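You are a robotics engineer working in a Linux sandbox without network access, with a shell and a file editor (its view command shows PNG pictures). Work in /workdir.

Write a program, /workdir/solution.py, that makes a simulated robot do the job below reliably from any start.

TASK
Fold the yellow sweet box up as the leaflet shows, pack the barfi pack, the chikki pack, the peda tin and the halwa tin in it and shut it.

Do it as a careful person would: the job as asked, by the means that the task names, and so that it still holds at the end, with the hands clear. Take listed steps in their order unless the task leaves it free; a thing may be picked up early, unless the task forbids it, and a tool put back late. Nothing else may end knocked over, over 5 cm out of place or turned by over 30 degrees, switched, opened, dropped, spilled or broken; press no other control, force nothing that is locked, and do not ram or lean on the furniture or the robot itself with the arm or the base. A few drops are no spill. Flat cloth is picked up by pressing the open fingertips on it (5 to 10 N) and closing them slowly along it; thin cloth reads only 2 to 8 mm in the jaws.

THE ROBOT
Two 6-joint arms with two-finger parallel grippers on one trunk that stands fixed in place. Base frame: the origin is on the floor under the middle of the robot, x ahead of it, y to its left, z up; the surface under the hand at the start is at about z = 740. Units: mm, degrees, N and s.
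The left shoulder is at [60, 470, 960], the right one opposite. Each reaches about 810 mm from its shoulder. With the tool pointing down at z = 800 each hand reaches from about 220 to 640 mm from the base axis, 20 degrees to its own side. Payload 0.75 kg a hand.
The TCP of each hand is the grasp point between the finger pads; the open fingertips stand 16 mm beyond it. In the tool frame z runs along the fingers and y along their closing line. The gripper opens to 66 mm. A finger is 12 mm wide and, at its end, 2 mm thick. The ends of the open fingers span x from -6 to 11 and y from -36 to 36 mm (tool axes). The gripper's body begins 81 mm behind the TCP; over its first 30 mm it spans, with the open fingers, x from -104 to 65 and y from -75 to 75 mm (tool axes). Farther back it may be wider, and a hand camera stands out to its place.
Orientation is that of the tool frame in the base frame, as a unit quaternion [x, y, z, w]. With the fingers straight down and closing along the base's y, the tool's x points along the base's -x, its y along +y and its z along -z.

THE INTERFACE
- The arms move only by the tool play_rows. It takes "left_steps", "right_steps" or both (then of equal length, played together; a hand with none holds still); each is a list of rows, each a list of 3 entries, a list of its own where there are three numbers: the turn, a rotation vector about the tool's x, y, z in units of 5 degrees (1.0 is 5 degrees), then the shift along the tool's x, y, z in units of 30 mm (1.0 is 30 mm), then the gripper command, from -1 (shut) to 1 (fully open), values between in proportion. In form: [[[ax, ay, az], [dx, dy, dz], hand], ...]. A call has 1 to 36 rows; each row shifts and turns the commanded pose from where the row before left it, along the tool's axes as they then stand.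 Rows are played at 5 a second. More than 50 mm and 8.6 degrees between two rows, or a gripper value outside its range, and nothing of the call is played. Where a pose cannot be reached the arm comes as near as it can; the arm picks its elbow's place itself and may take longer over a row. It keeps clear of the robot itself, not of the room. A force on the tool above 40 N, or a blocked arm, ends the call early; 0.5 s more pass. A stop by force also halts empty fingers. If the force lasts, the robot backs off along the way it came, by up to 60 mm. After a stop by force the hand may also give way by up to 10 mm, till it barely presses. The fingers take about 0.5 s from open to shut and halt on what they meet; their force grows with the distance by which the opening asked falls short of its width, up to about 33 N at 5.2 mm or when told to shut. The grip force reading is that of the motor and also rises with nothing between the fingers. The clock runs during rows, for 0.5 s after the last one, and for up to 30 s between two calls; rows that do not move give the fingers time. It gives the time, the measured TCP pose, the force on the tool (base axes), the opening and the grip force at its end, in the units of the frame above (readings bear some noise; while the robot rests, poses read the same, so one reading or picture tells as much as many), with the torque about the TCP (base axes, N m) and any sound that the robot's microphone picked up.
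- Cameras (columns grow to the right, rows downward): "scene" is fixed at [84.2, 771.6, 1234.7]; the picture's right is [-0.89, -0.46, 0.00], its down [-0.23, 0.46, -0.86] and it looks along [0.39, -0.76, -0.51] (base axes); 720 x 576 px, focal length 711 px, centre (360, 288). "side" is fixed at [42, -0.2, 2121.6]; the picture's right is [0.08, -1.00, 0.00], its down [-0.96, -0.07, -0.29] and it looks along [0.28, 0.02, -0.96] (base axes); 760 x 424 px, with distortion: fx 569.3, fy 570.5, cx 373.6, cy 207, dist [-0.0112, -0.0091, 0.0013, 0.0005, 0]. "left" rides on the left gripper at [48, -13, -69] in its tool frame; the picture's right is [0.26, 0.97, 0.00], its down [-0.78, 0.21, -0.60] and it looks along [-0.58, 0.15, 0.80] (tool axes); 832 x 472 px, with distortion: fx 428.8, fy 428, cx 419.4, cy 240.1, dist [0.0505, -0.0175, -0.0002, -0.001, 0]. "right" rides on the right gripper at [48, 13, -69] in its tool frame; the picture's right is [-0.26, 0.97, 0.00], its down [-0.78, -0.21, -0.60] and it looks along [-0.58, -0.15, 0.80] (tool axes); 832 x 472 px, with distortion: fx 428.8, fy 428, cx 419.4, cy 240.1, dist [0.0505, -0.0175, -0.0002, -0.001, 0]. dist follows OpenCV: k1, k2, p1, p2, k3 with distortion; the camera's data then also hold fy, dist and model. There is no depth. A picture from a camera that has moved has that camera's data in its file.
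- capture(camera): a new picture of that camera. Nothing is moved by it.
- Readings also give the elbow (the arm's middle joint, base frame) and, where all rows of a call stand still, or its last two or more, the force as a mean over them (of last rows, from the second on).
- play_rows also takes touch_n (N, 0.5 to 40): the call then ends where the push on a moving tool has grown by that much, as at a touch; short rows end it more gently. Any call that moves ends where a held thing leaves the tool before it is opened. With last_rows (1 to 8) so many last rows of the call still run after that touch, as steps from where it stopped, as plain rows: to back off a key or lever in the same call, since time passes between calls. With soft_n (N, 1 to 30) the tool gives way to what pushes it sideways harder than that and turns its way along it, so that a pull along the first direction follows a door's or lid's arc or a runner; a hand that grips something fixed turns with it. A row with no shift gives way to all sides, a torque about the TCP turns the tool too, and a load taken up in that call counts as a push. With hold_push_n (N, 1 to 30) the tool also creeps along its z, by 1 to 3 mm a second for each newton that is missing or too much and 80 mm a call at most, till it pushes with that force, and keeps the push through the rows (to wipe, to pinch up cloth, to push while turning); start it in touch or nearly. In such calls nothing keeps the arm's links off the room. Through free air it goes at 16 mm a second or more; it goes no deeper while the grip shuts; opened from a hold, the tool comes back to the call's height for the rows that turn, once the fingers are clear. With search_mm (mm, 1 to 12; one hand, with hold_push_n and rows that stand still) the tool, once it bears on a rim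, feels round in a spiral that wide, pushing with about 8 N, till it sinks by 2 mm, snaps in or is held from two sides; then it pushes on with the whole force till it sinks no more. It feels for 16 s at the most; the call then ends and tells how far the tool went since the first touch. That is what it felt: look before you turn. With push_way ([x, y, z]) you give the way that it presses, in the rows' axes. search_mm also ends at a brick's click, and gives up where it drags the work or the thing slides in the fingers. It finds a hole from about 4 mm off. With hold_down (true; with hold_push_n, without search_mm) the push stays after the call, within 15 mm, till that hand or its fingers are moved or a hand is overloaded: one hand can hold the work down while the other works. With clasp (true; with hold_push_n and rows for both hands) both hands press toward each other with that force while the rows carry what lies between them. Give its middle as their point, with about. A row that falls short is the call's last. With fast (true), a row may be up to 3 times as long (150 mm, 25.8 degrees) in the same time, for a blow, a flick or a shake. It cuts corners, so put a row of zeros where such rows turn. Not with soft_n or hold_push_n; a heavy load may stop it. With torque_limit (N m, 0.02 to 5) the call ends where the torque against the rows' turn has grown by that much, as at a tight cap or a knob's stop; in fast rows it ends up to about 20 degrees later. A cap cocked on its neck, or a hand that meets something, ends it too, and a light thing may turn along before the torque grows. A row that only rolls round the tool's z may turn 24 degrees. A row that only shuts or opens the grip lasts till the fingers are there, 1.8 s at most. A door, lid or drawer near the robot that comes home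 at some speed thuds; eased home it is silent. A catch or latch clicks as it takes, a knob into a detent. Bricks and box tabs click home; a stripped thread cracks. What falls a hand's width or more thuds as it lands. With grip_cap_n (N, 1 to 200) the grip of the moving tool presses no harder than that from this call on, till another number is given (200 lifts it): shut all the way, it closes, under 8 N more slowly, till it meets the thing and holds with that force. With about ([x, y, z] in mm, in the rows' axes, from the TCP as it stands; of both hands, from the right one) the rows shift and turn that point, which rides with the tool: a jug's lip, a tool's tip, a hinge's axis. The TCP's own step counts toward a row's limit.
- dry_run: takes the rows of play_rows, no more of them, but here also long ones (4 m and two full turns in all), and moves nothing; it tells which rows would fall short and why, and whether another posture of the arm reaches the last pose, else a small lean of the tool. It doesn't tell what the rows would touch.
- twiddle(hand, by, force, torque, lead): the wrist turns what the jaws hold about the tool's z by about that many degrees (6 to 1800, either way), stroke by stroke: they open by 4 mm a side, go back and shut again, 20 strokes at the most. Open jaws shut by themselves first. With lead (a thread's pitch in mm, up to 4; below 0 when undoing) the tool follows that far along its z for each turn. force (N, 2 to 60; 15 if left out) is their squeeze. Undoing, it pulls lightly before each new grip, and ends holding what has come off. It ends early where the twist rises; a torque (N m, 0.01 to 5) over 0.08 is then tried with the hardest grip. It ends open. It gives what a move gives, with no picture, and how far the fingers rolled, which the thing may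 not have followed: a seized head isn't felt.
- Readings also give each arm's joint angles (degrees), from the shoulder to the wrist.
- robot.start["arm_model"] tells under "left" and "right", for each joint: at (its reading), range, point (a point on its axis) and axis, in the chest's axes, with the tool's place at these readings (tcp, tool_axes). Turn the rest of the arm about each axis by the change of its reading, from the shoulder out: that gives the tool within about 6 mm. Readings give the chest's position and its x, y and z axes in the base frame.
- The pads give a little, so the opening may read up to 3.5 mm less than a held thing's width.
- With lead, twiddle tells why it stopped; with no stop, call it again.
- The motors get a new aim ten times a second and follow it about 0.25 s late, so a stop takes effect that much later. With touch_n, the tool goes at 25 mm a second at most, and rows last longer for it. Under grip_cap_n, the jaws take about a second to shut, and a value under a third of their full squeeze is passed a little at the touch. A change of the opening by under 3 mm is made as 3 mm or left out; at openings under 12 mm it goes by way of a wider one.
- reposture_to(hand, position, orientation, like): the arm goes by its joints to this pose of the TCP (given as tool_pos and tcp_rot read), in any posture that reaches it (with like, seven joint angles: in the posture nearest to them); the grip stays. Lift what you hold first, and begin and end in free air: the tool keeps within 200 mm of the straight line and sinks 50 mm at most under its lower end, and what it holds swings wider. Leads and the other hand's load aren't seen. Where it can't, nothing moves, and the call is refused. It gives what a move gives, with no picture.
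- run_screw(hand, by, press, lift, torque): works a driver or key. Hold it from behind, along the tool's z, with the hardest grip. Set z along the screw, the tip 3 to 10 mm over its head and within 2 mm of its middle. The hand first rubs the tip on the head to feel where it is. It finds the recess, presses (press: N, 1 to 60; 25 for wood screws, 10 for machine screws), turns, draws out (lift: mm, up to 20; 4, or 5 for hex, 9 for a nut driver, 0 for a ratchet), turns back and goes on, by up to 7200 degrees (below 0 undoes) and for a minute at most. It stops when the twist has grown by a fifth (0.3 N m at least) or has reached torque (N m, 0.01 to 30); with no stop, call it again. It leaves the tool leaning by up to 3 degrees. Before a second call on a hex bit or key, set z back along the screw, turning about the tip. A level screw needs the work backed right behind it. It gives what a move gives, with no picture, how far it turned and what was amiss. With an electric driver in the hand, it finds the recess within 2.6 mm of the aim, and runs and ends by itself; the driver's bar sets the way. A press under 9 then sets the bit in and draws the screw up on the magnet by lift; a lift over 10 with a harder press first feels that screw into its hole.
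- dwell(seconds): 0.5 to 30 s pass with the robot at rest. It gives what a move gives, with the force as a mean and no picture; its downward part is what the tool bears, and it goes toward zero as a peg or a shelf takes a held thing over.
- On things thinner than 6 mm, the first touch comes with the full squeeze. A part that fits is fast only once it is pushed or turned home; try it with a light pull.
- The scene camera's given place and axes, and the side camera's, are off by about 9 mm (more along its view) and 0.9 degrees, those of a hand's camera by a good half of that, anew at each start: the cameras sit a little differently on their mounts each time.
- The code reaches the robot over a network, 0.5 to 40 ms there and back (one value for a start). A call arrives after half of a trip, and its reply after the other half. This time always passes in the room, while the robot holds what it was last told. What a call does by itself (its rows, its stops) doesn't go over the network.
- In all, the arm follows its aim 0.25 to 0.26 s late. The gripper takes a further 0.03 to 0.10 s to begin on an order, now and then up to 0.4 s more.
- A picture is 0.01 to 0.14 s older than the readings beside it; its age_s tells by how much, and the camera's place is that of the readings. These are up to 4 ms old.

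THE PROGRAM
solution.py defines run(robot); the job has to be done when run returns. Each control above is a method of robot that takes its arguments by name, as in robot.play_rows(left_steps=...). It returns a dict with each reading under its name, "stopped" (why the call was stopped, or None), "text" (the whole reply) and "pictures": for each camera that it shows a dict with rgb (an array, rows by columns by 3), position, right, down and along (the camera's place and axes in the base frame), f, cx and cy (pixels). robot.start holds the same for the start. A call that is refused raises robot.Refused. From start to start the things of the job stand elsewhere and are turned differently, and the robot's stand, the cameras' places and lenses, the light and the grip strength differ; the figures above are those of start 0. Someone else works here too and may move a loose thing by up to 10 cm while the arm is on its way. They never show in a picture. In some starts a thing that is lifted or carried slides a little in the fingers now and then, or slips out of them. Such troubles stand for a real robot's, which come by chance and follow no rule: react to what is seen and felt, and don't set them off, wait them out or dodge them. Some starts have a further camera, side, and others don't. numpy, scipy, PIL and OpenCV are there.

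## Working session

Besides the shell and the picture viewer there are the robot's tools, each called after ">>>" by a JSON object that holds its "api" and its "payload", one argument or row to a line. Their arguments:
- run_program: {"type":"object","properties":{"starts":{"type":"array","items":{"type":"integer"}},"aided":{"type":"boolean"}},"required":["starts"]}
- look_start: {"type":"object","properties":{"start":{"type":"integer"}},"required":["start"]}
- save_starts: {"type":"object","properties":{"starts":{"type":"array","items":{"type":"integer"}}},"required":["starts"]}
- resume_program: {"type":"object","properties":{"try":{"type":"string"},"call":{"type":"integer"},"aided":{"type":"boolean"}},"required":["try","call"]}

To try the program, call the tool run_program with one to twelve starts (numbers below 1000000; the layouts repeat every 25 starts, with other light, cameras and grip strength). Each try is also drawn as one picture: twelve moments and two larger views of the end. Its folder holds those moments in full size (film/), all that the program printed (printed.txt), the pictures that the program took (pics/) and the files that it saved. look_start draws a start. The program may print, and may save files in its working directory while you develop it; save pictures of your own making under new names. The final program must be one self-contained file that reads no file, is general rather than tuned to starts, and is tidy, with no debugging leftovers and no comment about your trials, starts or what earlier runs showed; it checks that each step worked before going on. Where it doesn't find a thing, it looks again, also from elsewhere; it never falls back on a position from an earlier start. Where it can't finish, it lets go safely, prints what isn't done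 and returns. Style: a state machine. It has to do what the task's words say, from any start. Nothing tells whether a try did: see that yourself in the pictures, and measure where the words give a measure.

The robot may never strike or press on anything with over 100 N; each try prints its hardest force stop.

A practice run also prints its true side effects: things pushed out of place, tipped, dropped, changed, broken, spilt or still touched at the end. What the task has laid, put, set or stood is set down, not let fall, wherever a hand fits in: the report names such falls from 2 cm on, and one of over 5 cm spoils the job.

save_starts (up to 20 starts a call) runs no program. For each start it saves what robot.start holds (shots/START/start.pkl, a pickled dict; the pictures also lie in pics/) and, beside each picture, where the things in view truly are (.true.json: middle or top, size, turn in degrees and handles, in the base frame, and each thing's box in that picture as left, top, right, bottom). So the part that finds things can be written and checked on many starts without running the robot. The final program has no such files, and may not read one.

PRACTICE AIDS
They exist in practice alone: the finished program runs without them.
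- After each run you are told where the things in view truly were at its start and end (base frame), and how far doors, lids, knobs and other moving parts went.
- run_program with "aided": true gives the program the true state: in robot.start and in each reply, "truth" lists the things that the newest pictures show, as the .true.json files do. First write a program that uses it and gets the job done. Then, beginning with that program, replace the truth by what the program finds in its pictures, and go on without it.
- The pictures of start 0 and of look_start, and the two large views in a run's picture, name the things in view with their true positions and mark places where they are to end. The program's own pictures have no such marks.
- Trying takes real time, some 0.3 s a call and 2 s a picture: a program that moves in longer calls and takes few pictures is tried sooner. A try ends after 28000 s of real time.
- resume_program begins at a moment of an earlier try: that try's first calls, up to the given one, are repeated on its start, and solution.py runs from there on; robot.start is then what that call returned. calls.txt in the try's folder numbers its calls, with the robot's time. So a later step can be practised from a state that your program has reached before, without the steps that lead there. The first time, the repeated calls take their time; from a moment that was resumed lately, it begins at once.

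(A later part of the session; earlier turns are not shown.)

```bash
cd /workdir; cat src/i_job.py
```

```text
# ---------------------------------------------------------------- the job

MIDDLE = np.array([400.0, 0.0, TABLE])
FOR_WALLS, FOR_LID, FOR_PACKING = (397, -30), (400, -60), (370, 15)     # where the box is worked on: x, and y towards the lid
SIDES = {"near": -1, "far": 1}
BERTHS = ((35, -16, 0), (-36, -17, 0), (30, 37, 90), (-30, 37, 90))     # x, y and heading of each sweet in the box


class Job:
    """The states of the job. Each one does one thing, looks at what came of it and returns the state to go on with."""

    def __init__(self, robot):
        self.rig = Rig(robot)
        self.eyes = Eyes(self.rig)
        self.sweets = list_sweets()
        self.hands = self.porter = self.table_ends = None
        self.state = self.find_blank
        self.tries, self.doubts, self.last_seen, self.fold_to, self.locked = Counter(), {}, {}, {}, ()

    def work(self):
        stopped = False
        while self.state:
            try:
                if stopped:
                    self.recover()
                    stopped = False
                self.state = self.state()
            except Stopped:
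                stopped = True

    def attempt(self, what, limit):
        """Counts a try, and returns how many went before it."""
        self.tries[what] += 1
        if self.tries[what] > limit:
            raise Trouble("could not " + what)
        return self.tries[what] - 1

    def recover(self):
        self.attempt("move the arms freely", 40)
        self.let_go()
        if self.porter:
            self.look()

    def let_go(self):
        for sweet in self.sweets:
            if sweet.held_by:
                self.porter.set_down(sweet)
        if self.hands:
            self.hands.let_go(HANDS)

    def stand_aside(self, hands):
        self.rig.rise(hands, 190)
        self.rig.travel({hand: Spot((380, -370 * SIGN[hand], TABLE + 230), DOWN, 66) for hand in hands})

    # ------------------------------------------------------------ looking

    def expect(self, name, angle, doubt):
        """Notes what the next move should make of a crease, and returns its angle so far."""
        before, self.hands.angles[name], self.doubts[name] = self.hands.angles[name], angle, doubt
        return before

    def look(self):
        """Looks at the box from both ends and from the side, and finds its place and the angles of its creases."""
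        hands, eyes = self.hands, self.eyes
        lengthwise = hands.frame.local(hands.surface())[:, 1]
        targets = {hands.front: min(lengthwise.min() + 130, 20), hands.back: max(lengthwise.max() - 130, -20)}
        hands.part()
        self.rig.travel({hand: eyes.spot(hand, hands.frame.place((0, y, 20)), -90 * SIGN[hand], 38, 340) for hand, y in targets.items()})
        fit = self.fit([eyes.take(name) for name in (*HANDS, "scene")])
        if fit.agreement < 0.75:
            self.stand_aside(HANDS)
            fit = max(fit, self.fit([eyes.take(name) for name in (*HANDS, "scene")]), key=lambda fit: fit.agreement)
        hands.frame, hands.angles = fit.box()
        hands.angles.update({name: 88.0 for name in EARS if hands.angles[name] > 55})      # folded in, they hardly show
        self.doubts = {name: 40.0 for name in EARS if hands.angles[PANELS[name][0]] > 45}
        if fit.agreement < 0.6:
            self.attempt("make out the box", 4)
            self.look()
        self.last_seen = dict(hands.angles)

    def fit(self, views):
        """The box as the views show it: as expected, else pushed out of place, else folded otherwise, else as last seen."""
        best, expected = None, self.hands.angles
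        for angles, frame_doubt, least, enough in ((expected, (8, 8, 4), 2.0, 0.88), (expected, (45, 45, 15), 2.0, 0.88),
                                                   (expected, (20, 20, 8), 20.0, 0.8), (self.last_seen, (45, 45, 15), 2.0, 0.88),
                                                   (self.last_seen, (45, 45, 15), 15.0, 0.88)):
            fit = Fit(views, best.box()[0] if best else self.hands.frame, angles, frame_doubt,
                      {name: self.doubts.get(name, least) if angles is expected else least for name in CREASES if name not in self.locked})
            fit.search()
            fit.refine()
            if not best or fit.agreement > best.agreement + 0.04:
                best = fit
            if best.agreement > enough:
                break
        return best

    def in_box(self, place):
        return bool(np.all(np.abs(self.hands.frame.local(np.r_[place, 0])[:2]) < (68, 56))) and self.hands.angles["front"] > 60

    def peer(self, sweet, place, distance):
        """What a hand's camera finds of the sweet when it looks at that place."""
        hand, inside = hand_for(sweet.place if sweet.place is not None and abs(place[1]) < 130 else place), self.in_box(place)
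        target = np.r_[place, TABLE + 12]
        away = shoulder(hand) - target
        bearing = np.degrees(np.arctan2(away[1], away[0]))
        sights = [(bearing + turn, slope, distance + more) for slope in ((12, 20) if inside else (35, 20, 50))
                  for more in (0, 60) for turn in (0, 30, -30, 60, -60, 90, -90, 120, -120)]
        sight = self.rig.choose(hand, lambda sight: [self.eyes.spot(hand, target, *sight)], sights,
                                [self.porter.obstacles(None), self.rig.aimed(other(hand)).points()])
        self.hands.approach(hand, self.eyes.spot(hand, target, *sight))
        return sweet.finds(self.eyes.take(hand), CARD * inside)

    def likely_places(self, sweet):
        if sweet.place is not None:
            yield sweet.place, 200
        self.stand_aside(HANDS)
        for miss, pose in sweet.finds(self.eyes.take("scene"))[:2]:
            if miss < 12:
                yield pose[:2], 200
        yield self.hands.frame.origin[:2], 260
        for y, x in itertools.product((380, -380, 150, -150), (340, 560)):
            yield np.array([x, y], float), 330

    def locate(self, sweet):
        """Finds the sweet from close by: where it was, else where the fixed camera shows it, else anywhere on the table."""
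        for place, distance in self.likely_places(sweet):
            for _ in range(3):
                finds = self.peer(sweet, place, distance)
                if not finds or finds[0][0] > 9:
                    break
                miss, pose = finds[0]
                if miss < (6 if self.in_box(place) else 3) and np.linalg.norm(pose[:2] - place) < 30:
                    sweet.place, sweet.yaw, sweet.viewed, sweet.packed = pose[:2], pose[2], True, self.in_box(pose[:2])
                    return
                place, distance = pose[:2], 200
        raise Trouble("could not find the " + sweet.name)

    # ------------------------------------------------------------ keeping the place of work in order

    def station(self, place):
        return Frame(place[0], place[1] * self.hands.frame.lid_side, 0.0, self.hands.frame.lid_side)

    def intrusions(self, sweet, places):
        """How far the sweet, at each of these places, would reach into the room that the box and the fingers along its edges need."""
        hands, walls, rolled = self.hands, self.station(FOR_WALLS), {"front": 90, "top": 90, "inner": 90}
        zones = [(surface(self.station(FOR_PACKING), {**rolled, "near wing": 90, "far wing": 90, "flap": 55}), 15)]
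        if hands.angles["flap"] < 48:
            zones += [(surface(self.station(FOR_LID), rolled), 38)]
        if hands.angles["front"] < 60:
            zones += [(surface(walls, {"lid": 90}), 38), (surface(walls, {}), 15)]
            zones += [(surface(hands.frame.towards(walls, part), {}), 4) for part in np.linspace(0.1, 0.9, 9)]
        return np.max([sweet.radius + margin - cdist(places, points[:, :2]).min(1) for points, margin in zones], axis=0)

    def in_the_way(self, sweet):
        return not sweet.packed and self.intrusions(sweet, [sweet.place])[0] > 0

    def put_by(self, sweet):
        """Takes the sweet to a free place beside the work, no further out than the table is known to go."""
        side = np.sign(sweet.place[1])
        places = np.array([(x, side * y) for x in range(290, 560, 15) for y in np.arange(self.table_ends[side], 245, -12)])
        places = places[cdist(places, [each.place for each in self.sweets if each is not sweet]).min(1) > 85]
        costs = 30 * np.maximum(self.intrusions(sweet, places) + 8, 0) + cdist(places, [sweet.place, (440, 330 * side)]).sum(1)
        goals = []
        for place in places[np.argsort(costs)[:40]]:
            if len(goals) < 3 and all(np.linalg.norm(place - goal) > 40 for goal, _ in goals):
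                goals.append((place, None))
        leans = [(0, 0)] + [(along, across) for lean in (8, 16, 24, 32) for along in (lean, -lean) for across in (0, 6, -6)]
        plan = self.porter.plan(sweet, goals, leans, 0.0)
        if plan:
            self.porter.carry(sweet, plan)
        else:
            self.porter.draw_in(sweet, self.table_ends[side])

    def settled(self, station):
        """True if the box stands at that station with no sweet in its way; else does one thing about it."""
        hands, goal = self.hands, self.station(station)
        for sweet in self.sweets:
            if self.in_the_way(sweet) and self.tries["clear the " + sweet.name] < 3:
                self.attempt("clear the " + sweet.name, 3)
                self.locate(sweet)
                if self.in_the_way(sweet):
                    self.put_by(sweet)
                    self.locate(sweet)
                self.look()
                return False
        move, slack = (hands.slide, (10, 10, 4)) if hands.angles["front"] > 80 else (hands.drag, (12, 20, 6))
        leniency = 1 + self.tries["bring the box to its place of work"] / 12
        if np.all(np.abs([*(hands.frame.origin - goal.origin)[:2], hands.frame.yaw]) < leniency * np.array(slack)):
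            return True
        self.attempt("bring the box to its place of work", 20)
        move(goal)
        hands.frame = goal
        self.look()
        return False

    def prised(self, hand, names, point, out, length, held_at):
        """True if these creases stand open enough for a finger to get behind the flap; else prises it up."""
        if sum(self.hands.angles[name] for name in names) > 12:
            return True
        tilts = (1.3, 1.3, 0.5, 2.1)
        tilt = tilts[self.attempt("prise up the " + names[0], 9) % len(tilts)]
        for name in names:
            self.expect(name, 24 / len(names), 12)
        self.hands.hold(other(hand), 0, held_at, (28, 22) if self.locked else (40, 34, 28))
        self.hands.prise(hand, Crease(self.hands.frame, point, out, length), tilt)
        self.look()
        return False

    def inner_wall_prised(self):
        return self.hands.angles["front"] > 12 or self.prised(self.hands.front, ["inner", "top"], (0, -125.5), (0, -1), 51.5, 100)

    def fold(self, hand, name, crease, rest, first_to, *how):
        """Folds a flap over so that it comes to rest at about the angle 'rest'; further than before, if it fell short."""
        self.attempt("fold the " + name, 5)
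        angle = self.expect(name, rest, 30)
        to = min(self.fold_to[name] + 1.3 * (rest - angle), 172) if name in self.fold_to and angle > rest - 20 else first_to
        self.fold_to[name] = to
        self.hands.fold(hand, crease, angle, to, *how)

    # ------------------------------------------------------------ states

    def find_blank(self):
        def blank_in(views):
            fits = [min((Fit(views, Frame(*MIDDLE[:2], yaw, lid_side), {}, (70, 70, 25), {}) for yaw in (-60, 0, 60)), key=Fit.search)
                    for lid_side in (1, -1)]
            return max((fit.refine() for fit in fits), key=lambda fit: fit.agreement)

        more = 25 * self.attempt("find the flat box", 4)
        self.stand_aside(HANDS)
        best = blank_in([self.eyes.take("scene", (3, 0.3))])
        if best.agreement < 0.65:
            self.rig.travel({hand: self.eyes.spot(hand, MIDDLE, -90 * SIGN[hand], 38, 420 - more) for hand in HANDS})
            best = blank_in([self.eyes.take(hand, (8, 3)) for hand in HANDS])
        if best.agreement < 0.65:
            return self.find_blank
        frame = best.box()[0]
        if cos(frame.yaw) < 0:
            frame = Frame(*frame.origin[:2], wrap(frame.yaw + 180), -frame.lid_side)
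        self.hands = Hands(self.rig, frame)
        return self.calibrate

    def calibrate(self):
        """Pictures of the flat blank from many sides tell how far the arms and cameras are off their readings."""
        rig, eyes, frame, sightings = self.rig, self.eyes, self.hands.frame, []
        for hand in HANDS:
            for spot in eyes.survey(hand, frame, 14):
                rig.travel({hand: spot})
                seen = sighting(eyes.take(hand, (15, 4)), frame)
                if seen:
                    sightings.append((hand, rig.arms[hand].q, *seen))
            self.stand_aside([hand])
        view = eyes.take("scene", (3, 0.3))
        check = Fit([view], frame, {}, (40, 40, 15), {})
        check.search()
        moved = np.linalg.norm(check.refine().box()[0].origin - frame.origin) > 4 and self.tries["find the flat box"] < 3
        if moved or min(sum(seen[0] == hand for seen in sightings) for hand in HANDS) < 8:
            return self.find_blank
        self.hands.frame = eyes.calibrate(sightings, frame, view)
        return self.find_sweets

    def find_sweets(self):
        view = self.eyes.take("scene")
        self.porter = Porter(self.hands, self.eyes, self.sweets, find_leaflet(view))
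        for sweet in self.sweets:
            sweet.place = next((pose[:2] for miss, pose in sweet.finds(view) if miss < 12), None)
        return self.view_sweets

    def view_sweets(self):
        for sweet in self.sweets:
            if not sweet.viewed:
                self.locate(sweet)
        self.table_ends = {side: max(350, *(side * sweet.place[1] for sweet in self.sweets)) for side in (-1, 1)}
        self.look()
        return self.fold_sides

    def fold_sides(self):
        hands = self.hands
        if not (self.settled(FOR_WALLS) and self.inner_wall_prised()
                and all(self.prised(hands.front, [name + " side"], (81.6 * side, -45), (side, 0), 51, 58) for name, side in SIDES.items())):
            return self.fold_sides
        low = {name + " side": side for name, side in SIDES.items() if hands.angles[name + " side"] < 86}
        if not low:
            return self.fold_ears
        hands.hold(hands.back, 0, 45)
        for name, side in low.items():
            self.fold(hands.front, name, Crease(hands.frame, (81.6 * side, -25), (side, 0), 51), 91, 157, (-10, -15, -20, -25), 8, 9)
        self.look()
        return self.fold_sides

    def fold_ears(self):
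        for side, end in (("far", "front"), ("near", "front"), ("near", "back"), ("far", "back")):
            name = "%s %s ear" % (side, end)
            if self.hands.angles[name] < 55:
                if self.settled(FOR_WALLS):
                    self.attempt("fold the " + name, 4)
                    self.expect(name, 88, 40)
                    self.hands.fold_ear(SIDES[side], 1 if end == "back" else -1)
                    self.look()
                return self.fold_ears
        return self.roll_front

    def roll_front(self):
        hands = self.hands
        if hands.angles["front"] > 84 and (self.rig.clicks or self.tries["lock the front wall"] > 3):
            self.locked = ("front", "top", "inner", "near front ear", "far front ear")
            hands.angles.update(dict.fromkeys(self.locked, 90.0))
            return self.fold_wings
        if min(hands.angles[name] for name in EARS) < 55:
            return self.fold_ears
        for name, side in SIDES.items():
            angle = hands.angles[name + " side"]
            if not 80 < angle < 90.5 and self.tries["set the %s side" % name] < 2 + self.tries["lock the front wall"]:
                if self.settled(FOR_WALLS):
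                    self.attempt("set the %s side" % name, 9)
                    self.expect(name + " side", SIDE_ANGLE, 6)
                    hands.unbrace(hands.back, hands.brace(hands.back, side, SIDE_ANGLE + (6 if angle < 85 else -2)))
                    self.look()
                return self.roll_front
        if self.settled(FOR_WALLS) and self.inner_wall_prised():
            self.attempt("lock the front wall", 7)
            self.rig.clicks = 0
            try:
                hands.roll()
                hands.seat()
            finally:
                for name, sprung in (("front", 52), ("top", 25), ("inner", 80)):
                    self.expect(name, 90 if self.rig.clicks else sprung, 30)
            self.look()
        return self.roll_front

    def fold_wings(self):
        hands = self.hands
        wings = {name + " wing": side for name, side in SIDES.items()}
        low = [name for name in wings if hands.angles[name] < 90.5 - 1.5 * self.tries["fold the " + name]]
        high = [name for name in wings if hands.angles[name] > 100 and self.tries["ease the " + name] < 3]
        if not low and not high and hands.angles["flap"] > 48:
            return self.raise_lid
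        if (self.settled(FOR_LID) and all(self.prised(hands.back, [name], (77.1 * wings[name], 204), (wings[name], 0), 42.5, 28) for name in low)
                and self.prised(hands.back, ["flap"], (0, 255.6), (0, 1), 42.2, 28)):
            hands.hold(hands.front, 0, 140, (28, 22, 34))
            for name in low + high:
                crease = Crease(hands.frame, (77.1 * wings[name], 208), (wings[name], 0), 42.5)
                if name in low:
                    self.fold(hands.back, name, crease, 96, 156, (10, 15, 20, 25), 8, 5)
                self.expect(name, 95, 20)
                hands.ease(hands.back, crease, 95 if name in low else 90 - 8 * self.attempt("ease the " + name, 3))
            if hands.angles["flap"] <= 48:
                self.fold(hands.back, "flap", Crease(hands.frame, (0, 255.6), (0, 1), 42.2), 58, 112, (0, -8, 8, -16, 16), 3, 4)
            self.look()
        return self.fold_wings

    def raise_lid(self):
        if self.hands.angles["back"] > 18:
            return self.pack
        if self.settled(FOR_PACKING):
            self.attempt("raise the lid", 4)
            try:
                self.hands.raise_lid(not any(sweet.packed for sweet in self.sweets))
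            finally:
                self.expect("back", 30, 15)
                self.expect("lid", 2 + self.hands.angles["lid"] / 2, 6)
            self.look()
        return self.raise_lid

    def pack(self):
        for sweet, (x, y, turn) in zip(self.sweets, BERTHS):
            if not sweet.packed:
                self.locate(sweet)
                if not sweet.packed:
                    self.attempt("pack the " + sweet.name, 7)
                    frame = self.hands.frame
                    plan = self.porter.plan(sweet, [(frame.place((x, y, 0))[:2], frame.yaw + turn)],
                                            [(along, 0) for along in (0, -8, 8, -16, 16, -24, 24)], CARD)
                    self.stand_aside([other(hand_for(sweet.place))])
                    if plan:
                        self.porter.carry(sweet, plan)
                    else:
                        self.put_by(sweet)
                    self.look()
                return self.pack
        return self.shut

    def shut(self):
        angles = self.hands.angles
        if angles["back"] > 84 and angles["back"] + angles["lid"] > 176:
            self.stand_aside(HANDS)
            return None
        if angles["back"] <= 18:
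            return self.raise_lid
        if not self.settled(FOR_PACKING):
            return self.shut
        if angles["flap"] < 42:
            self.attempt("fold the flap again", 3)
            try:
                self.hands.refold_flap()
            finally:
                for name, sprung, doubt in (("back", 10, 30), ("lid", 25, 30), ("flap", 58, 3)):
                    self.expect(name, sprung, doubt)
            self.look()
        else:
            self.attempt("shut the lid", 4)
            try:
                self.hands.shut()
            finally:
                for name in ("back", "lid", "flap"):
                    self.expect(name, 90, 30)
            self.rig.wait(5)
            self.look()
        return self.shut


def run(robot):
    job = Job(robot)
    try:
        job.work()
    except (Trouble, robot.Refused) as trouble:
        print("Stopped in the step '%s': %s." % (job.state.__name__.replace("_", " "), trouble))
        print("Not packed: %s. The box is not shut." % (", ".join(sweet.name for sweet in job.sweets if not sweet.packed) or "nothing"))
        try:
            job.let_go()
            job.stand_aside(HANDS)
        except (Stopped, robot.Refused):
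            print("The hands could not be taken clear.")
    else:
        print("The box is folded, packed and shut.")
```

```bash
cd /workdir; cat src/f_eyes.py src/h_porter.py; cat dev/x4.py; cat dev/mk.sh
```

```text
class Eyes:
    """Takes pictures, and keeps what is known of the cameras' true places."""

    def __init__(self, rig):
        self.rig = rig
        self.mounts = {}
        for hand, arm in rig.arms.items():
            picture = rig.robot.start["pictures"][hand]
            self.mounts[hand] = (arm.read_tool.T @ (np.array(picture["position"]) - arm.read_tcp) + TO_TCP * UP,
                                 arm.read_tool.T @ camera_axes(picture))
        picture = rig.robot.start["pictures"]["scene"]
        self.scene = (np.array(picture["position"], float), camera_axes(picture))
        self.finger_margin = 45

    def camera(self, hand, q, errors=None):
        """Place and axes of a hand's camera at these joint readings."""
        arm = self.rig.arms[hand]
        errors = arm.errors if errors is None else errors
        wrist, tool = arm.wrist(q, errors)
        shift, axes = self.mounts[hand]
        return wrist + tool @ (shift + errors[6:9]), tool @ rot(errors[9:12]) @ axes

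    def spot(self, hand, target, bearing, slope, distance, roll=0.0):
        """The spot from which the hand's camera, at that bearing and slope from the target, sees it beyond the fingers."""
        shift, axes = self.mounts[hand]
        eye = target + distance * (sin(slope) * heading(bearing) + cos(slope) * UP)
        along, right = -sin(slope - 9) * heading(bearing) - cos(slope - 9) * UP, heading(bearing + 90)
        tool = rot(along * roll) @ np.array([right, np.cross(along, right), along]).T @ axes.T
        return Spot(eye - tool @ (shift - TO_TIP * UP), tool, 66)

    def survey(self, hand, frame, count):
        """Spots all over the flat blank with joint angles as unlike as may be, in the order of the wrist's roll."""
        spots = [self.spot(hand, frame.place((0, y, 0)), *sight) for y in (-60, 50, 160)
                 for sight in itertools.product(range(0, 360, 30), (16, 38, 60), (230, 320), (-18, 0, 18))]
        spots = [spot for spot in spots if spot.tip[2] > TABLE + 75 and SIGN[hand] * spot.tip[1] < 150
                 and (spot.points() @ (1, 0, -0.55)).max() < LEAFLET - 0.55 * TABLE - 30
                 and spot.points()[:, 0].min() > BENCH + 25 and self.rig.room(hand, [spot]) > 15]
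        joints = np.array([self.rig.arms[hand].joints_for(spot.tip, spot.tool) for spot in spots])
        scaled, chosen = joints / joints.std(0), [int(joints[:, 5].argmin())]
        while len(chosen) < count:
            chosen.append(int(np.linalg.norm(scaled[:, None] - scaled[chosen], axis=2).min(1).argmax()))
        return [spots[k] for k in sorted(chosen, key=lambda k: joints[k, 5])]

    def take(self, name, doubt=(1.0, 0.15)):
        return self.view(name, self.rig.robot.capture(camera=name)["pictures"][name], doubt)

    def view(self, name, picture, doubt):
        view = View(picture, *(self.camera(name, self.rig.arms[name].q) if name in HANDS else self.scene), doubt)
        ball = 42.0 * np.vstack([np.eye(3), -np.eye(3)])
        for hand, arm in self.rig.arms.items():
            spot = self.rig.actual(hand)
            for side in (-1, 1):
                for k in range(len(FINGER) - 1):
                    view.hide(spot.tip + finger_points(spot.opening, side, FINGER[k:k + 2]) @ spot.tool.T,
                              self.finger_margin if hand == name else 5)
            if hand != name:
                wrist, _, elbow, _ = forward(hand, arm.q + arm.errors[:6])
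                for body in (spot.points()[48:], np.vstack([wrist + ball, elbow + ball]), np.vstack([elbow + ball, shoulder(hand) + ball])):
                    view.hide(body, 5)
        return view

    def calibrate(self, sightings, frame, scene_view):
        """Finds the arms' and cameras' errors, and returns the blank's true place, from where the cameras stood over it."""
        def misses(values):
            true = Frame(*values[-3:], frame.lid_side)
            back = frame.axes @ true.axes.T
            errors, result = dict(zip(HANDS, values[:-3].reshape(2, -1))), []
            for hand, q, (seen_position, seen_axes), weights in sightings:
                position, axes = self.camera(hand, q, errors[hand])
                miss = weights @ np.r_[frame.place(true.local(position)) - seen_position, rot_vector(back @ axes @ seen_axes.T)]
                result.append(miss / (1 + miss @ miss / 25) ** 0.4 if robust else miss)
            return np.r_[np.concatenate(result), values[:-3] / np.tile(ARM_DOUBT, 2)]

        values = np.r_[np.zeros(2 * len(ARM_DOUBT)), frame.origin[:2], frame.yaw]
        for robust in (False, True):
            values = least_squares(misses, values, max_nfev=8, xtol=1e-4).x
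        for arm, errors in zip(self.rig.arms.values(), values[:-3].reshape(2, -1)):
            arm.errors = errors
        frame = Frame(*values[-3:], frame.lid_side)
        scene_view.doubt = np.repeat([9.0, 0.9], 3)
        seen = sighting(scene_view, frame)
        self.scene, self.finger_margin = seen[0] if seen else self.scene, 12
        return frame


def camera_axes(picture):
    u, _, v = np.linalg.svd(np.array([picture["right"], picture["down"], picture["along"]], float).T)
    return u @ v


def sighting(view, frame):
    """The camera's pose as the flat blank shows it, and the weights of its errors; None if the blank doesn't fit."""
    fit = Fit([view], frame, {}, (0.01, 0.01, 0.01), {})
    fit.search()
    fit.refine((40, 30, 24, 16, 12, 8, 6, 4, 4))
    if fit.agreement < 0.7:
        return None
    spread = np.linalg.inv(fit.information + np.diag(view.doubt ** -2.0)) + np.diag(np.repeat([0.5, 0.1], 3) ** 2)
    return view.pose(fit.values[-6:]), np.linalg.inv(np.linalg.cholesky(spread))


class Porter:
    """Takes the sweets from place to place."""

    def __init__(self, hands, eyes, sweets, leaflet):
        self.hands, self.rig, self.eyes, self.sweets, self.leaflet = hands, hands.rig, eyes, sweets, leaflet

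    def obstacles(self, sweet):
        """Points of all that stands up from the table, but for that sweet."""
        box = self.hands.surface()
        return np.vstack([box[box[:, 2] > TABLE + 6], self.leaflet, [0, 0, 0]] + [each.surface() for each in self.sweets if each is not sweet])

    @staticmethod
    def grasp(sweet, pose, place, yaw, floor=0.0):
        tool = rot_z(yaw) @ attitude(*pose)
        return Spot(np.r_[place, TABLE + floor + sweet.height / 2] + (sweet.height / 2 - 6) * tool[:, 2], tool, sweet.width)

    def plan(self, sweet, goals, leans, floor):
        """The hand's spots for taking the sweet and for leaving it at one of the goals (place and heading); or None."""
        obstacles = self.obstacles(sweet)

        def ends(choice):
            pose, yaw, goal = choice
            return self.grasp(sweet, pose, sweet.place, yaw), self.grasp(sweet, pose, *goal, floor)

        def spots(choice):
            start, end = ends(choice)
            yield from (start.but(UP * lift, 66) for lift in (0, 40, 90))
            yield from (end.but(opening=0), end.but(UP * 70))
            yield from self.route(sweet, start, end, obstacles)

        yaws = range(0, 360, 30) if sweet.round else (sweet.yaw, sweet.yaw + 180)
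        choices = [((along, across, facing), yaw, (place, yaw if turned is None else turned)) for along, across in leans
                   for place, turned in goals for yaw in sorted(yaws, key=lambda yaw: abs(wrap(yaw - (turned or 0))))
                   for facing in (180, 0)]
        choice = self.rig.choose(hand_for(sweet.place), spots, choices, [obstacles], 0.0, 4.9)
        return choice and (*ends(choice), choice[2][0], choice[2][1] - choice[1])

    @staticmethod
    def route(sweet, start, end, obstacles):
        """Spots along which the held sweet goes from above its start to above its end, no higher than it must."""
        count = start.rows_to(end, 25.0) + 1
        spots, lifts = [start.towards(end, part) for part in np.linspace(0, 1, count)], []
        for spot in spots:
            away = np.linalg.norm(obstacles[:, :2] - spot.tip[:2], axis=1)
            lift = np.max(obstacles[away < sweet.radius + 12, 2] - TABLE + 12, initial=18)
            while spot.but(lift * UP).distance(np.vstack([obstacles[away < 200], [0, 0, 0]])) < 10:
                lift += 10
            lifts.append(lift)
        return [spot.but(max(lifts[max(k - 1, 0):k + 2]) * UP) for k, spot in enumerate(spots)]

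    def carry(self, sweet, plan):
        """Picks the sweet up and sets it down as planned."""
        rig, hand, (start, end, place, turn) = self.rig, hand_for(sweet.place), plan
        self.hands.approach(hand, start.but(36 * UP, 66))
        start = start.but(self.offset(hand, sweet))
        rig.go(hand, start.but(24 * UP, 66), start.but(opening=66), step=6)
        if rig.actual(hand).tip[2] > start.tip[2] + 7:
            raise Stopped("the fingers came down on something")
        rig.go(hand, start.but(opening=0), start.but(opening=0), grip_cap_n=12)
        if not self.holds(hand, sweet):
            raise Stopped("the fingers missed the " + sweet.name)
        end = end.but(UP * (rig.actual(hand).tip[2] - start.tip[2]))
        sweet.held_by = hand
        rig.go(hand, *[spot.but(opening=0) for spot in self.route(sweet, start, end, self.obstacles(sweet))], step=26, free=True, loaded=True)
        if not self.holds(hand, sweet):
            raise Stopped("the " + sweet.name + " slipped out")
        sweet.place, sweet.yaw = place, sweet.yaw + turn
        rig.go(hand, end.but(14 * UP, 0), step=12, free=True)
        rig.go(hand, end.but(opening=0), end.but(opening=0, push=-2.5 * UP), step=4)
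        self.release(sweet, end)

    def offset(self, hand, sweet):
        """How far the sweet is from its known place, as the hand above it sees it; nothing if the fingers hide too much."""
        for miss, pose in sweet.finds(self.eyes.take(hand)):
            if np.linalg.norm(pose[:2] - sweet.place) < 13 and (sweet.round or abs(wrap(2 * (pose[2] - sweet.yaw))) < 20):
                return np.r_[pose[:2] - sweet.place, 0] * (miss < 2.4)
        raise Stopped("the " + sweet.name + " is no longer where it was seen")

    def holds(self, hand, sweet):
        return sweet.width - 9 < self.rig.arms[hand].width < sweet.width + 9

    def release(self, sweet, spot):
        hand, sweet.held_by = sweet.held_by, None
        opened = spot.but(opening=self.rig.arms[hand].width + 8)
        self.rig.go(hand, opened, opened, opened.but(UP * (TABLE + 75 - spot.tip[2])), step=10, grip_cap_n=200)

    def set_down(self, sweet):
        """After a stop: lowers the sweet where it is, if it is still in the fingers, until it rests on something."""
        rig, hand = self.rig, sweet.held_by
        spot = rig.actual(hand).but(opening=0)
        sweet.place = spot.tip[:2]
        while self.holds(hand, sweet) and rig.actual(hand).tip[2] < spot.tip[2] + 4 and spot.tip[2] > TABLE + 3:
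            spot = spot.but(-UP * min(8.0, spot.tip[2] - TABLE - 2))
            rig.go(hand, spot, step=4)
        self.release(sweet, rig.actual(hand))

    def draw_in(self, sweet, table_end):
        """Slides a sweet that is too far off for a grasp towards the shoulder, with the shut fingers on its top."""
        rig, hand = self.rig, hand_for(sweet.place)
        top = np.r_[sweet.place, TABLE + sweet.height]
        way = (np.clip(shoulder(hand), -table_end, table_end) - top) * (1, 1, 0)
        way /= np.linalg.norm(way)
        bearing = np.degrees(np.arctan2(way[1], way[0]))

        def spot(pose, drawn, lift, push=(0, 0, 0)):
            return Spot(top + drawn * way + lift * UP, rot_z(bearing) @ attitude(*pose), 0, push)

        pose = rig.choose(hand, lambda pose: [spot(pose, 0, 0), spot(pose, 0, 65), spot(pose, 90, 0)],
                          [(lean, across, facing) for across in (0, 15, -15, 30, -30) for lean in (20, 30, 40, 50)
                           for facing in (0, 90, 270)], [self.obstacles(sweet)])
        self.hands.approach(hand, spot(pose, 0, 10))
        rig.go(hand, spot(pose, 0, 0), spot(pose, 0, 0, -4 * UP), spot(pose, 90, 0, -4 * UP), spot(pose, 90, 15), step=6)
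        sweet.place = sweet.place + 90 * way[:2]


def hand_for(place):
    return "left" if place[1] > 0 else "right"


# ================================================================ DEV ONLY
import pickle, sys, os, io, time, traceback
np.set_printoptions(precision=1, suppress=True, linewidth=220)
def mock(): return 'MOCK' in globals()
say=print
def print(*a):
    if mock() or globals().get('LOUD'): say(*a)
    else:
        t=' '.join(map(str,a))
        if t.startswith(('! T','DONE','until')) or 'stopped' in t or 'reach' in t: say(t[:100])
    if not mock():
        with open('trace.txt','a') as f: say(*a,file=f)
TN={'front':'front wall','top':'wall top','inner':'inner wall','back':'back wall','lid':'lid','flap':'lid flap'}
def truth_name(n,ls):
    if n in TN: return TN[n]
    side,part=n.split(' ',1); return ('right ' if (side=='far')==(ls>0) else 'left ')+part.replace('wing','lid wing')
AB=lambda n:''.join(w[0] for w in n.split()) if ' ' in n else n[:2]
class Proxy:
    def __init__(s,robot): s.r=robot; s.start=robot.start; s.Refused=robot.Refused; s.n=0; s.T={}; s.fresh=set(); s.take(robot.start); s.pics=[]
    def take(s,r):
        for t in r.get('truth',[]):
            n=t['name'].replace('yellow sweet box','').strip() or 'box'; s.T[n]=t; s.fresh.add(n)
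    def __getattr__(s,name):
        def call(**k):
            r=getattr(s.r,name)(**k); s.n+=1; s.take(r)
            extra=[l for l in r.get('text','').split('\n') if l and not l.startswith(('left_','right_','time_s','chest','truth','stops so far','left joints','right joints'))] if name!='capture' else []
            fr=[f.name for f in traceback.extract_stack()[-9:-1] if f.name not in ('play','move','go','run','work','call','note')][-3:]
            if not mock():
                if extra: print(s.n,fr[-1],'>>',' | '.join(e[:110] for e in extra))
                with open('log.txt','a') as f: f.write('%d %s %s %s\n'%(s.n,name[:4],'.'.join(fr),' '.join('%s F%s w%.0f g%.0f'%(h[0],np.round(r[h+'_wrist_force']).astype(int),r[h+'_width'],r[h+'_gripper_force']) for h in HANDS) if name!='capture' else k))
            return r
        return call
_play=Rig.play
def play(s,steps,free=False,**o):
    d=zmin=mg=xmin=lf=bx=1e9
    for i in range(max(len(p) for p in steps.values())):
        T={}
        for h,a in s.arms.items():
            q,op,_=steps[h][min(i,len(steps[h])-1)] if h in steps else (a.aim,a.opening,0)
            T[h]=Spot(*a.tip(q),op); mg=min(mg,joint_room(q))
        for h,g in (HANDS,HANDS[::-1]):
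            X=T[h].points(); d=min(d,T[g].distance(X)); zmin=min(zmin,X[48:,2].min()-TABLE); xmin=min(xmin,X[:,0].min())
            if JOB.porter and len(JOB.porter.leaflet): lf=min(lf,T[h].distance(JOB.porter.leaflet))
    if d<6 or zmin<8 or mg<-4.5 or xmin<172 or lf<10: print('  !call %d hands %.0f table %.0f margin %.0f x %.0f leaflet %.0f'%(s.robot.n+1,d,zmin,mg,xmin,lf),*[f.name for f in traceback.extract_stack()[-6:-1] if f.name not in ('move','go')][-3:])
    try: _play(s,steps,free and not mock(),**o)
    finally:
        if mock():
            for h in steps: s.arms[h].q=s.arms[h].aim.copy(); s.arms[h].width=max(9,s.arms[h].opening)
            s.clicks=2
        else:
            with open('log.txt','a') as f: f.write('      '+' '.join('%s e%s'%(h[0],((s.actual(h).tip-Spot(*s.arms[h].tip(steps[h][-1][0]),0).tip)@(JOB.hands.frame.axes if JOB.hands else np.eye(3))).round(1)) for h in steps)+'\n')
Rig.play=play
def snapshot(job):
    rig=job.rig
    return dict(arms={h:dict(a.__dict__) for h,a in rig.arms.items()},clicks=rig.clicks,eyes={k:v for k,v in job.eyes.__dict__.items() if k!='rig'},
        frame=job.hands and (*job.hands.frame.origin[:2],job.hands.frame.yaw,job.hands.frame.lid_side),angles=job.hands and dict(job.hands.angles),porter=job.porter and job.porter.leaflet,
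        sweets=[(w.place,w.yaw,w.packed) for w in job.sweets],tries=dict(job.tries),doubts=dict(job.doubts),fold_to=dict(job.fold_to),locked=job.locked,table_ends=job.table_ends,state=job.state.__name__,n=rig.robot.n,T=rig.robot.T)
def restore(job,d):
    for h in HANDS: job.rig.arms[h].__dict__.update(d['arms'][h])
    job.rig.clicks=d['clicks']; job.eyes.__dict__.update(d['eyes']); job.rig.robot.n=d['n']; job.rig.robot.T=dict(d['T'],**job.rig.robot.T)
    if d['frame']: job.hands=Hands(job.rig,Frame(*d['frame'])); job.hands.angles=d['angles']; job.last_seen=dict(d['angles'])
    if d['porter'] is not None: job.porter=Porter(job.hands,job.eyes,job.sweets,d['porter'])
    for w,x in zip(job.sweets,d['sweets']): w.place,w.yaw,w.packed=x
    job.tries=Counter(d['tries']); job.doubts=d['doubts']; job.fold_to=d['fold_to']; job.locked=d.get('locked',()); job.table_ends=d.get('table_ends',{-1:350,1:350}); job.state=getattr(job,d['state'])
def true_frame(T,ls):
    b=T['box']; return Frame(b['centre'][0],b['centre'][1],b['yaw'] if ls>0 else wrap(b['yaw']+180),ls)
class Done(Exception): pass
class Dev(Job):
    shown={}
    def __setattr__(s,k,v):
        s.__dict__[k]=v
        if k=='state' and v and 'locked' in s.__dict__ and not mock():
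            pickle.dump(snapshot(s),open('st%03d.pkl'%s.rig.robot.n,'wb'))
            if v.__name__!=s.shown.get('state'): s.shown['state']=v.__name__; print(s.rig.robot.n,'==',v.__name__,'t=%.0f'%s.rig.reply['time_s'])
        if k=='state' and v and v.__name__==globals().get('UNTIL'): raise Done
    def fit(s,views):
        h=s.hands; before=dict(frame=(*h.frame.origin[:2],h.frame.yaw,h.frame.lid_side),angles=dict(h.angles),doubts=dict(s.doubts),last_seen=dict(s.last_seen),locked=s.locked)
        fit=Job.fit(s,views); f,a=fit.box(); R=s.rig.robot; T=R.T; out=[]
        pickle.dump(dict(before,views=[v.raw for v in views],T=T,fresh=R.fresh),open('look%03d.pkl'%R.n,'wb'))
        for n in CREASES:
            t=T.get(truth_name(n,f.lid_side),{}).get('now') if truth_name(n,f.lid_side) in R.fresh else None
            if abs(a[n]-s.shown.get(n,0))>3 or (t is not None and abs(a[n]-t)>3 and abs(a[n]-t-s.shown.get(n+'e',0))>2):
                s.shown[n]=a[n]; out.append('%s=%.0f'%(AB(n),a[n])+('' if t is None else '(%.0f)'%t)); s.shown[n+'e']=0 if t is None else a[n]-t
        e=''
        if 'box' in T: g=true_frame(T,f.lid_side); e='e%.1f,%.1f,%.1f'%(*(f.origin-g.origin)[:2],f.yaw-g.yaw)+(' tilt%d'%T['box']['tilt'] if T['box']['tilt'] else '')
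        print(R.n,'look %.2f [%.0f %.0f %.0f]'%(fit.agreement,*f.origin[:2],f.yaw),e,*out); R.fresh=set()
        if globals().get('STRICT',1) and (fit.agreement<0.5 or T.get('box',{}).get('tilt',0)>8): raise Done
        return fit
    def recover(s):
        Job.recover(s); s.state=s.state
    def peer(s,sweet,place,distance):
        F=Job.peer(s,sweet,place,distance); t=s.rig.robot.T.get(sweet.name)
        pickle.dump(dict(view=LAST[0],name=sweet.name,T=s.rig.robot.T),open('peer%03d.pkl'%s.rig.robot.n,'wb'))
        print(s.rig.robot.n,'peer',sweet.name[:5],place.round(),*['%.1f:%s'%(m,x.round()) for m,x in F[:2]],*(['e',F[0][1][:2]-t['centre'][:2],'' if sweet.round else round(wrap(2*(F[0][1][2]-t['yaw']))/2),'z',t['centre'][2]-740,'t',t['tilt']] if F and t else []))
        return F
_st=Porter.offset
def still(s,hand,sweet):
    F=sweet.finds(s.eyes.take(hand)); pickle.dump(dict(view=LAST[0],name=sweet.name,T=s.rig.robot.T),open('peer%03d.pkl'%s.rig.robot.n,'wb'))
    print(s.rig.robot.n,'above',sweet.name[:5],*['%.1f:%s %.0f'%(m,x[:2]-sweet.place,wrap(2*(x[2]-sweet.yaw))/2) for m,x in F[:2]]); return _st(s,hand,sweet)
Porter.offset=still
_init=Stopped.__init__
def sinit(s,*a):
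    _init(s,*a)
    if not a[0].startswith(('stopped','a pose')): print(JOB.rig.robot.n,'stopped:',a[0])
Stopped.__init__=sinit
LAST=[None]
_view=Eyes.view
def view(s,name,picture,doubt):
    v=_view(s,name,picture,doubt); p=dict(picture,rgb=cv2.imencode('.png',picture['rgb'])[1]); v.raw=LAST[0]=(p,v.position,v.axes,doubt,np.packbits(v.hidden)); return v
Eyes.view=view
class Mocked(Job):
    def fit(s,views):
        class F:
            agreement=1
            def box(_): return s.hands.frame,s.hands.angles
        s.rig.clicks=1; return F()
    def peer(s,sweet,place,distance):
        sweet.finds=lambda *a:[(0,np.r_[sweet.place,sweet.yaw])]; return Job.peer(s,sweet,place,distance)
    def find_blank(s):
        s.stand_aside(HANDS); T=s.rig.robot.T; s.hands=Hands(s.rig,true_frame(T,1 if abs(T['box']['yaw'])<90 else -1)); s.eyes.take=lambda *a:None
        for w in s.sweets: w.place,w.yaw=np.array(T[w.name]['centre'][:2]),T[w.name]['yaw']
        for h in HANDS:
            for spot in s.eyes.survey(h,s.hands.frame,14): s.rig.travel({h:spot})
            s.stand_aside([h])
        p=s.rig.robot.start['pictures']['scene']; s.porter=Porter(s.hands,s.eyes,s.sweets,find_leaflet(View(p,np.array(p['position'],float),camera_axes(p),(1,1)))); s.porter.holds=lambda *a:True; s.porter.offset=lambda *a:np.zeros(3); s.porter.release=lambda w,spot,r=s.porter.release:(setattr(s.rig.arms[w.held_by],'width',w.width),r(w,spot))
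        return s.view_sweets
    def put_by(s,w): a=w.place; Job.put_by(s,w); print('pick put_by',s.state.__name__,w.name,a,w.place,'intr',s.intrusions(w,[a,w.place]))
def run(robot):
    global JOB
    if 'RESUME' in globals() and not mock(): Eyes.__init__=lambda s,rig:setattr(s,'rig',rig)
    JOB=job=(Mocked if mock() else Dev)(Proxy(robot))
    if 'RESUME' in globals() and not mock(): restore(job,min((pickle.load(open(f if f[0]=='/' else '/workdir/runs/%s/st%03d.pkl'%(f.split(':')[0],int(f.split(':')[1])),'rb')) for f in RESUME.split()),key=lambda d:sum(np.abs(d['arms'][h]['q']-job.rig.arms[h].q).sum() for h in HANDS)))
    if 'prepare' in globals(): prepare(job)
    try: job.work(); print('DONE',job.rig.robot.n,'t=%.0f'%job.rig.reply['time_s'],{k:v for k,v in job.tries.items() if v>1})
    except Done: print('until',job.rig.robot.n)
    except Trouble as t: print('! TROUBLE',t); job.let_go(); job.stand_aside(HANDS)
def tr(job,*names,cams=('scene','left','right')):
    R=job.rig.robot; R.fresh=set(); N=[truth_name(n,job.hands.frame.lid_side) for n in names]
    for cam in cams:
        R.capture(camera=cam)
        if all(n in R.fresh for n in N): break
    return ' '.join('%s=%.0f%s'%(AB(a),R.T[n]['now'],'' if n in R.fresh else '?') for a,n in zip(names,N))
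def once(job,f):
    def exp():
        try: f()
        except Stopped as e: say('STOP',str(e)[:80])
    job.state=exp
#!/bin/sh
# mk.sh "python lines to append"  -> dev build
cd /workdir && (cat src/*.py dev/x4.py; printf '%s\n' "$1") > solution.py && python3 -m py_compile solution.py
```

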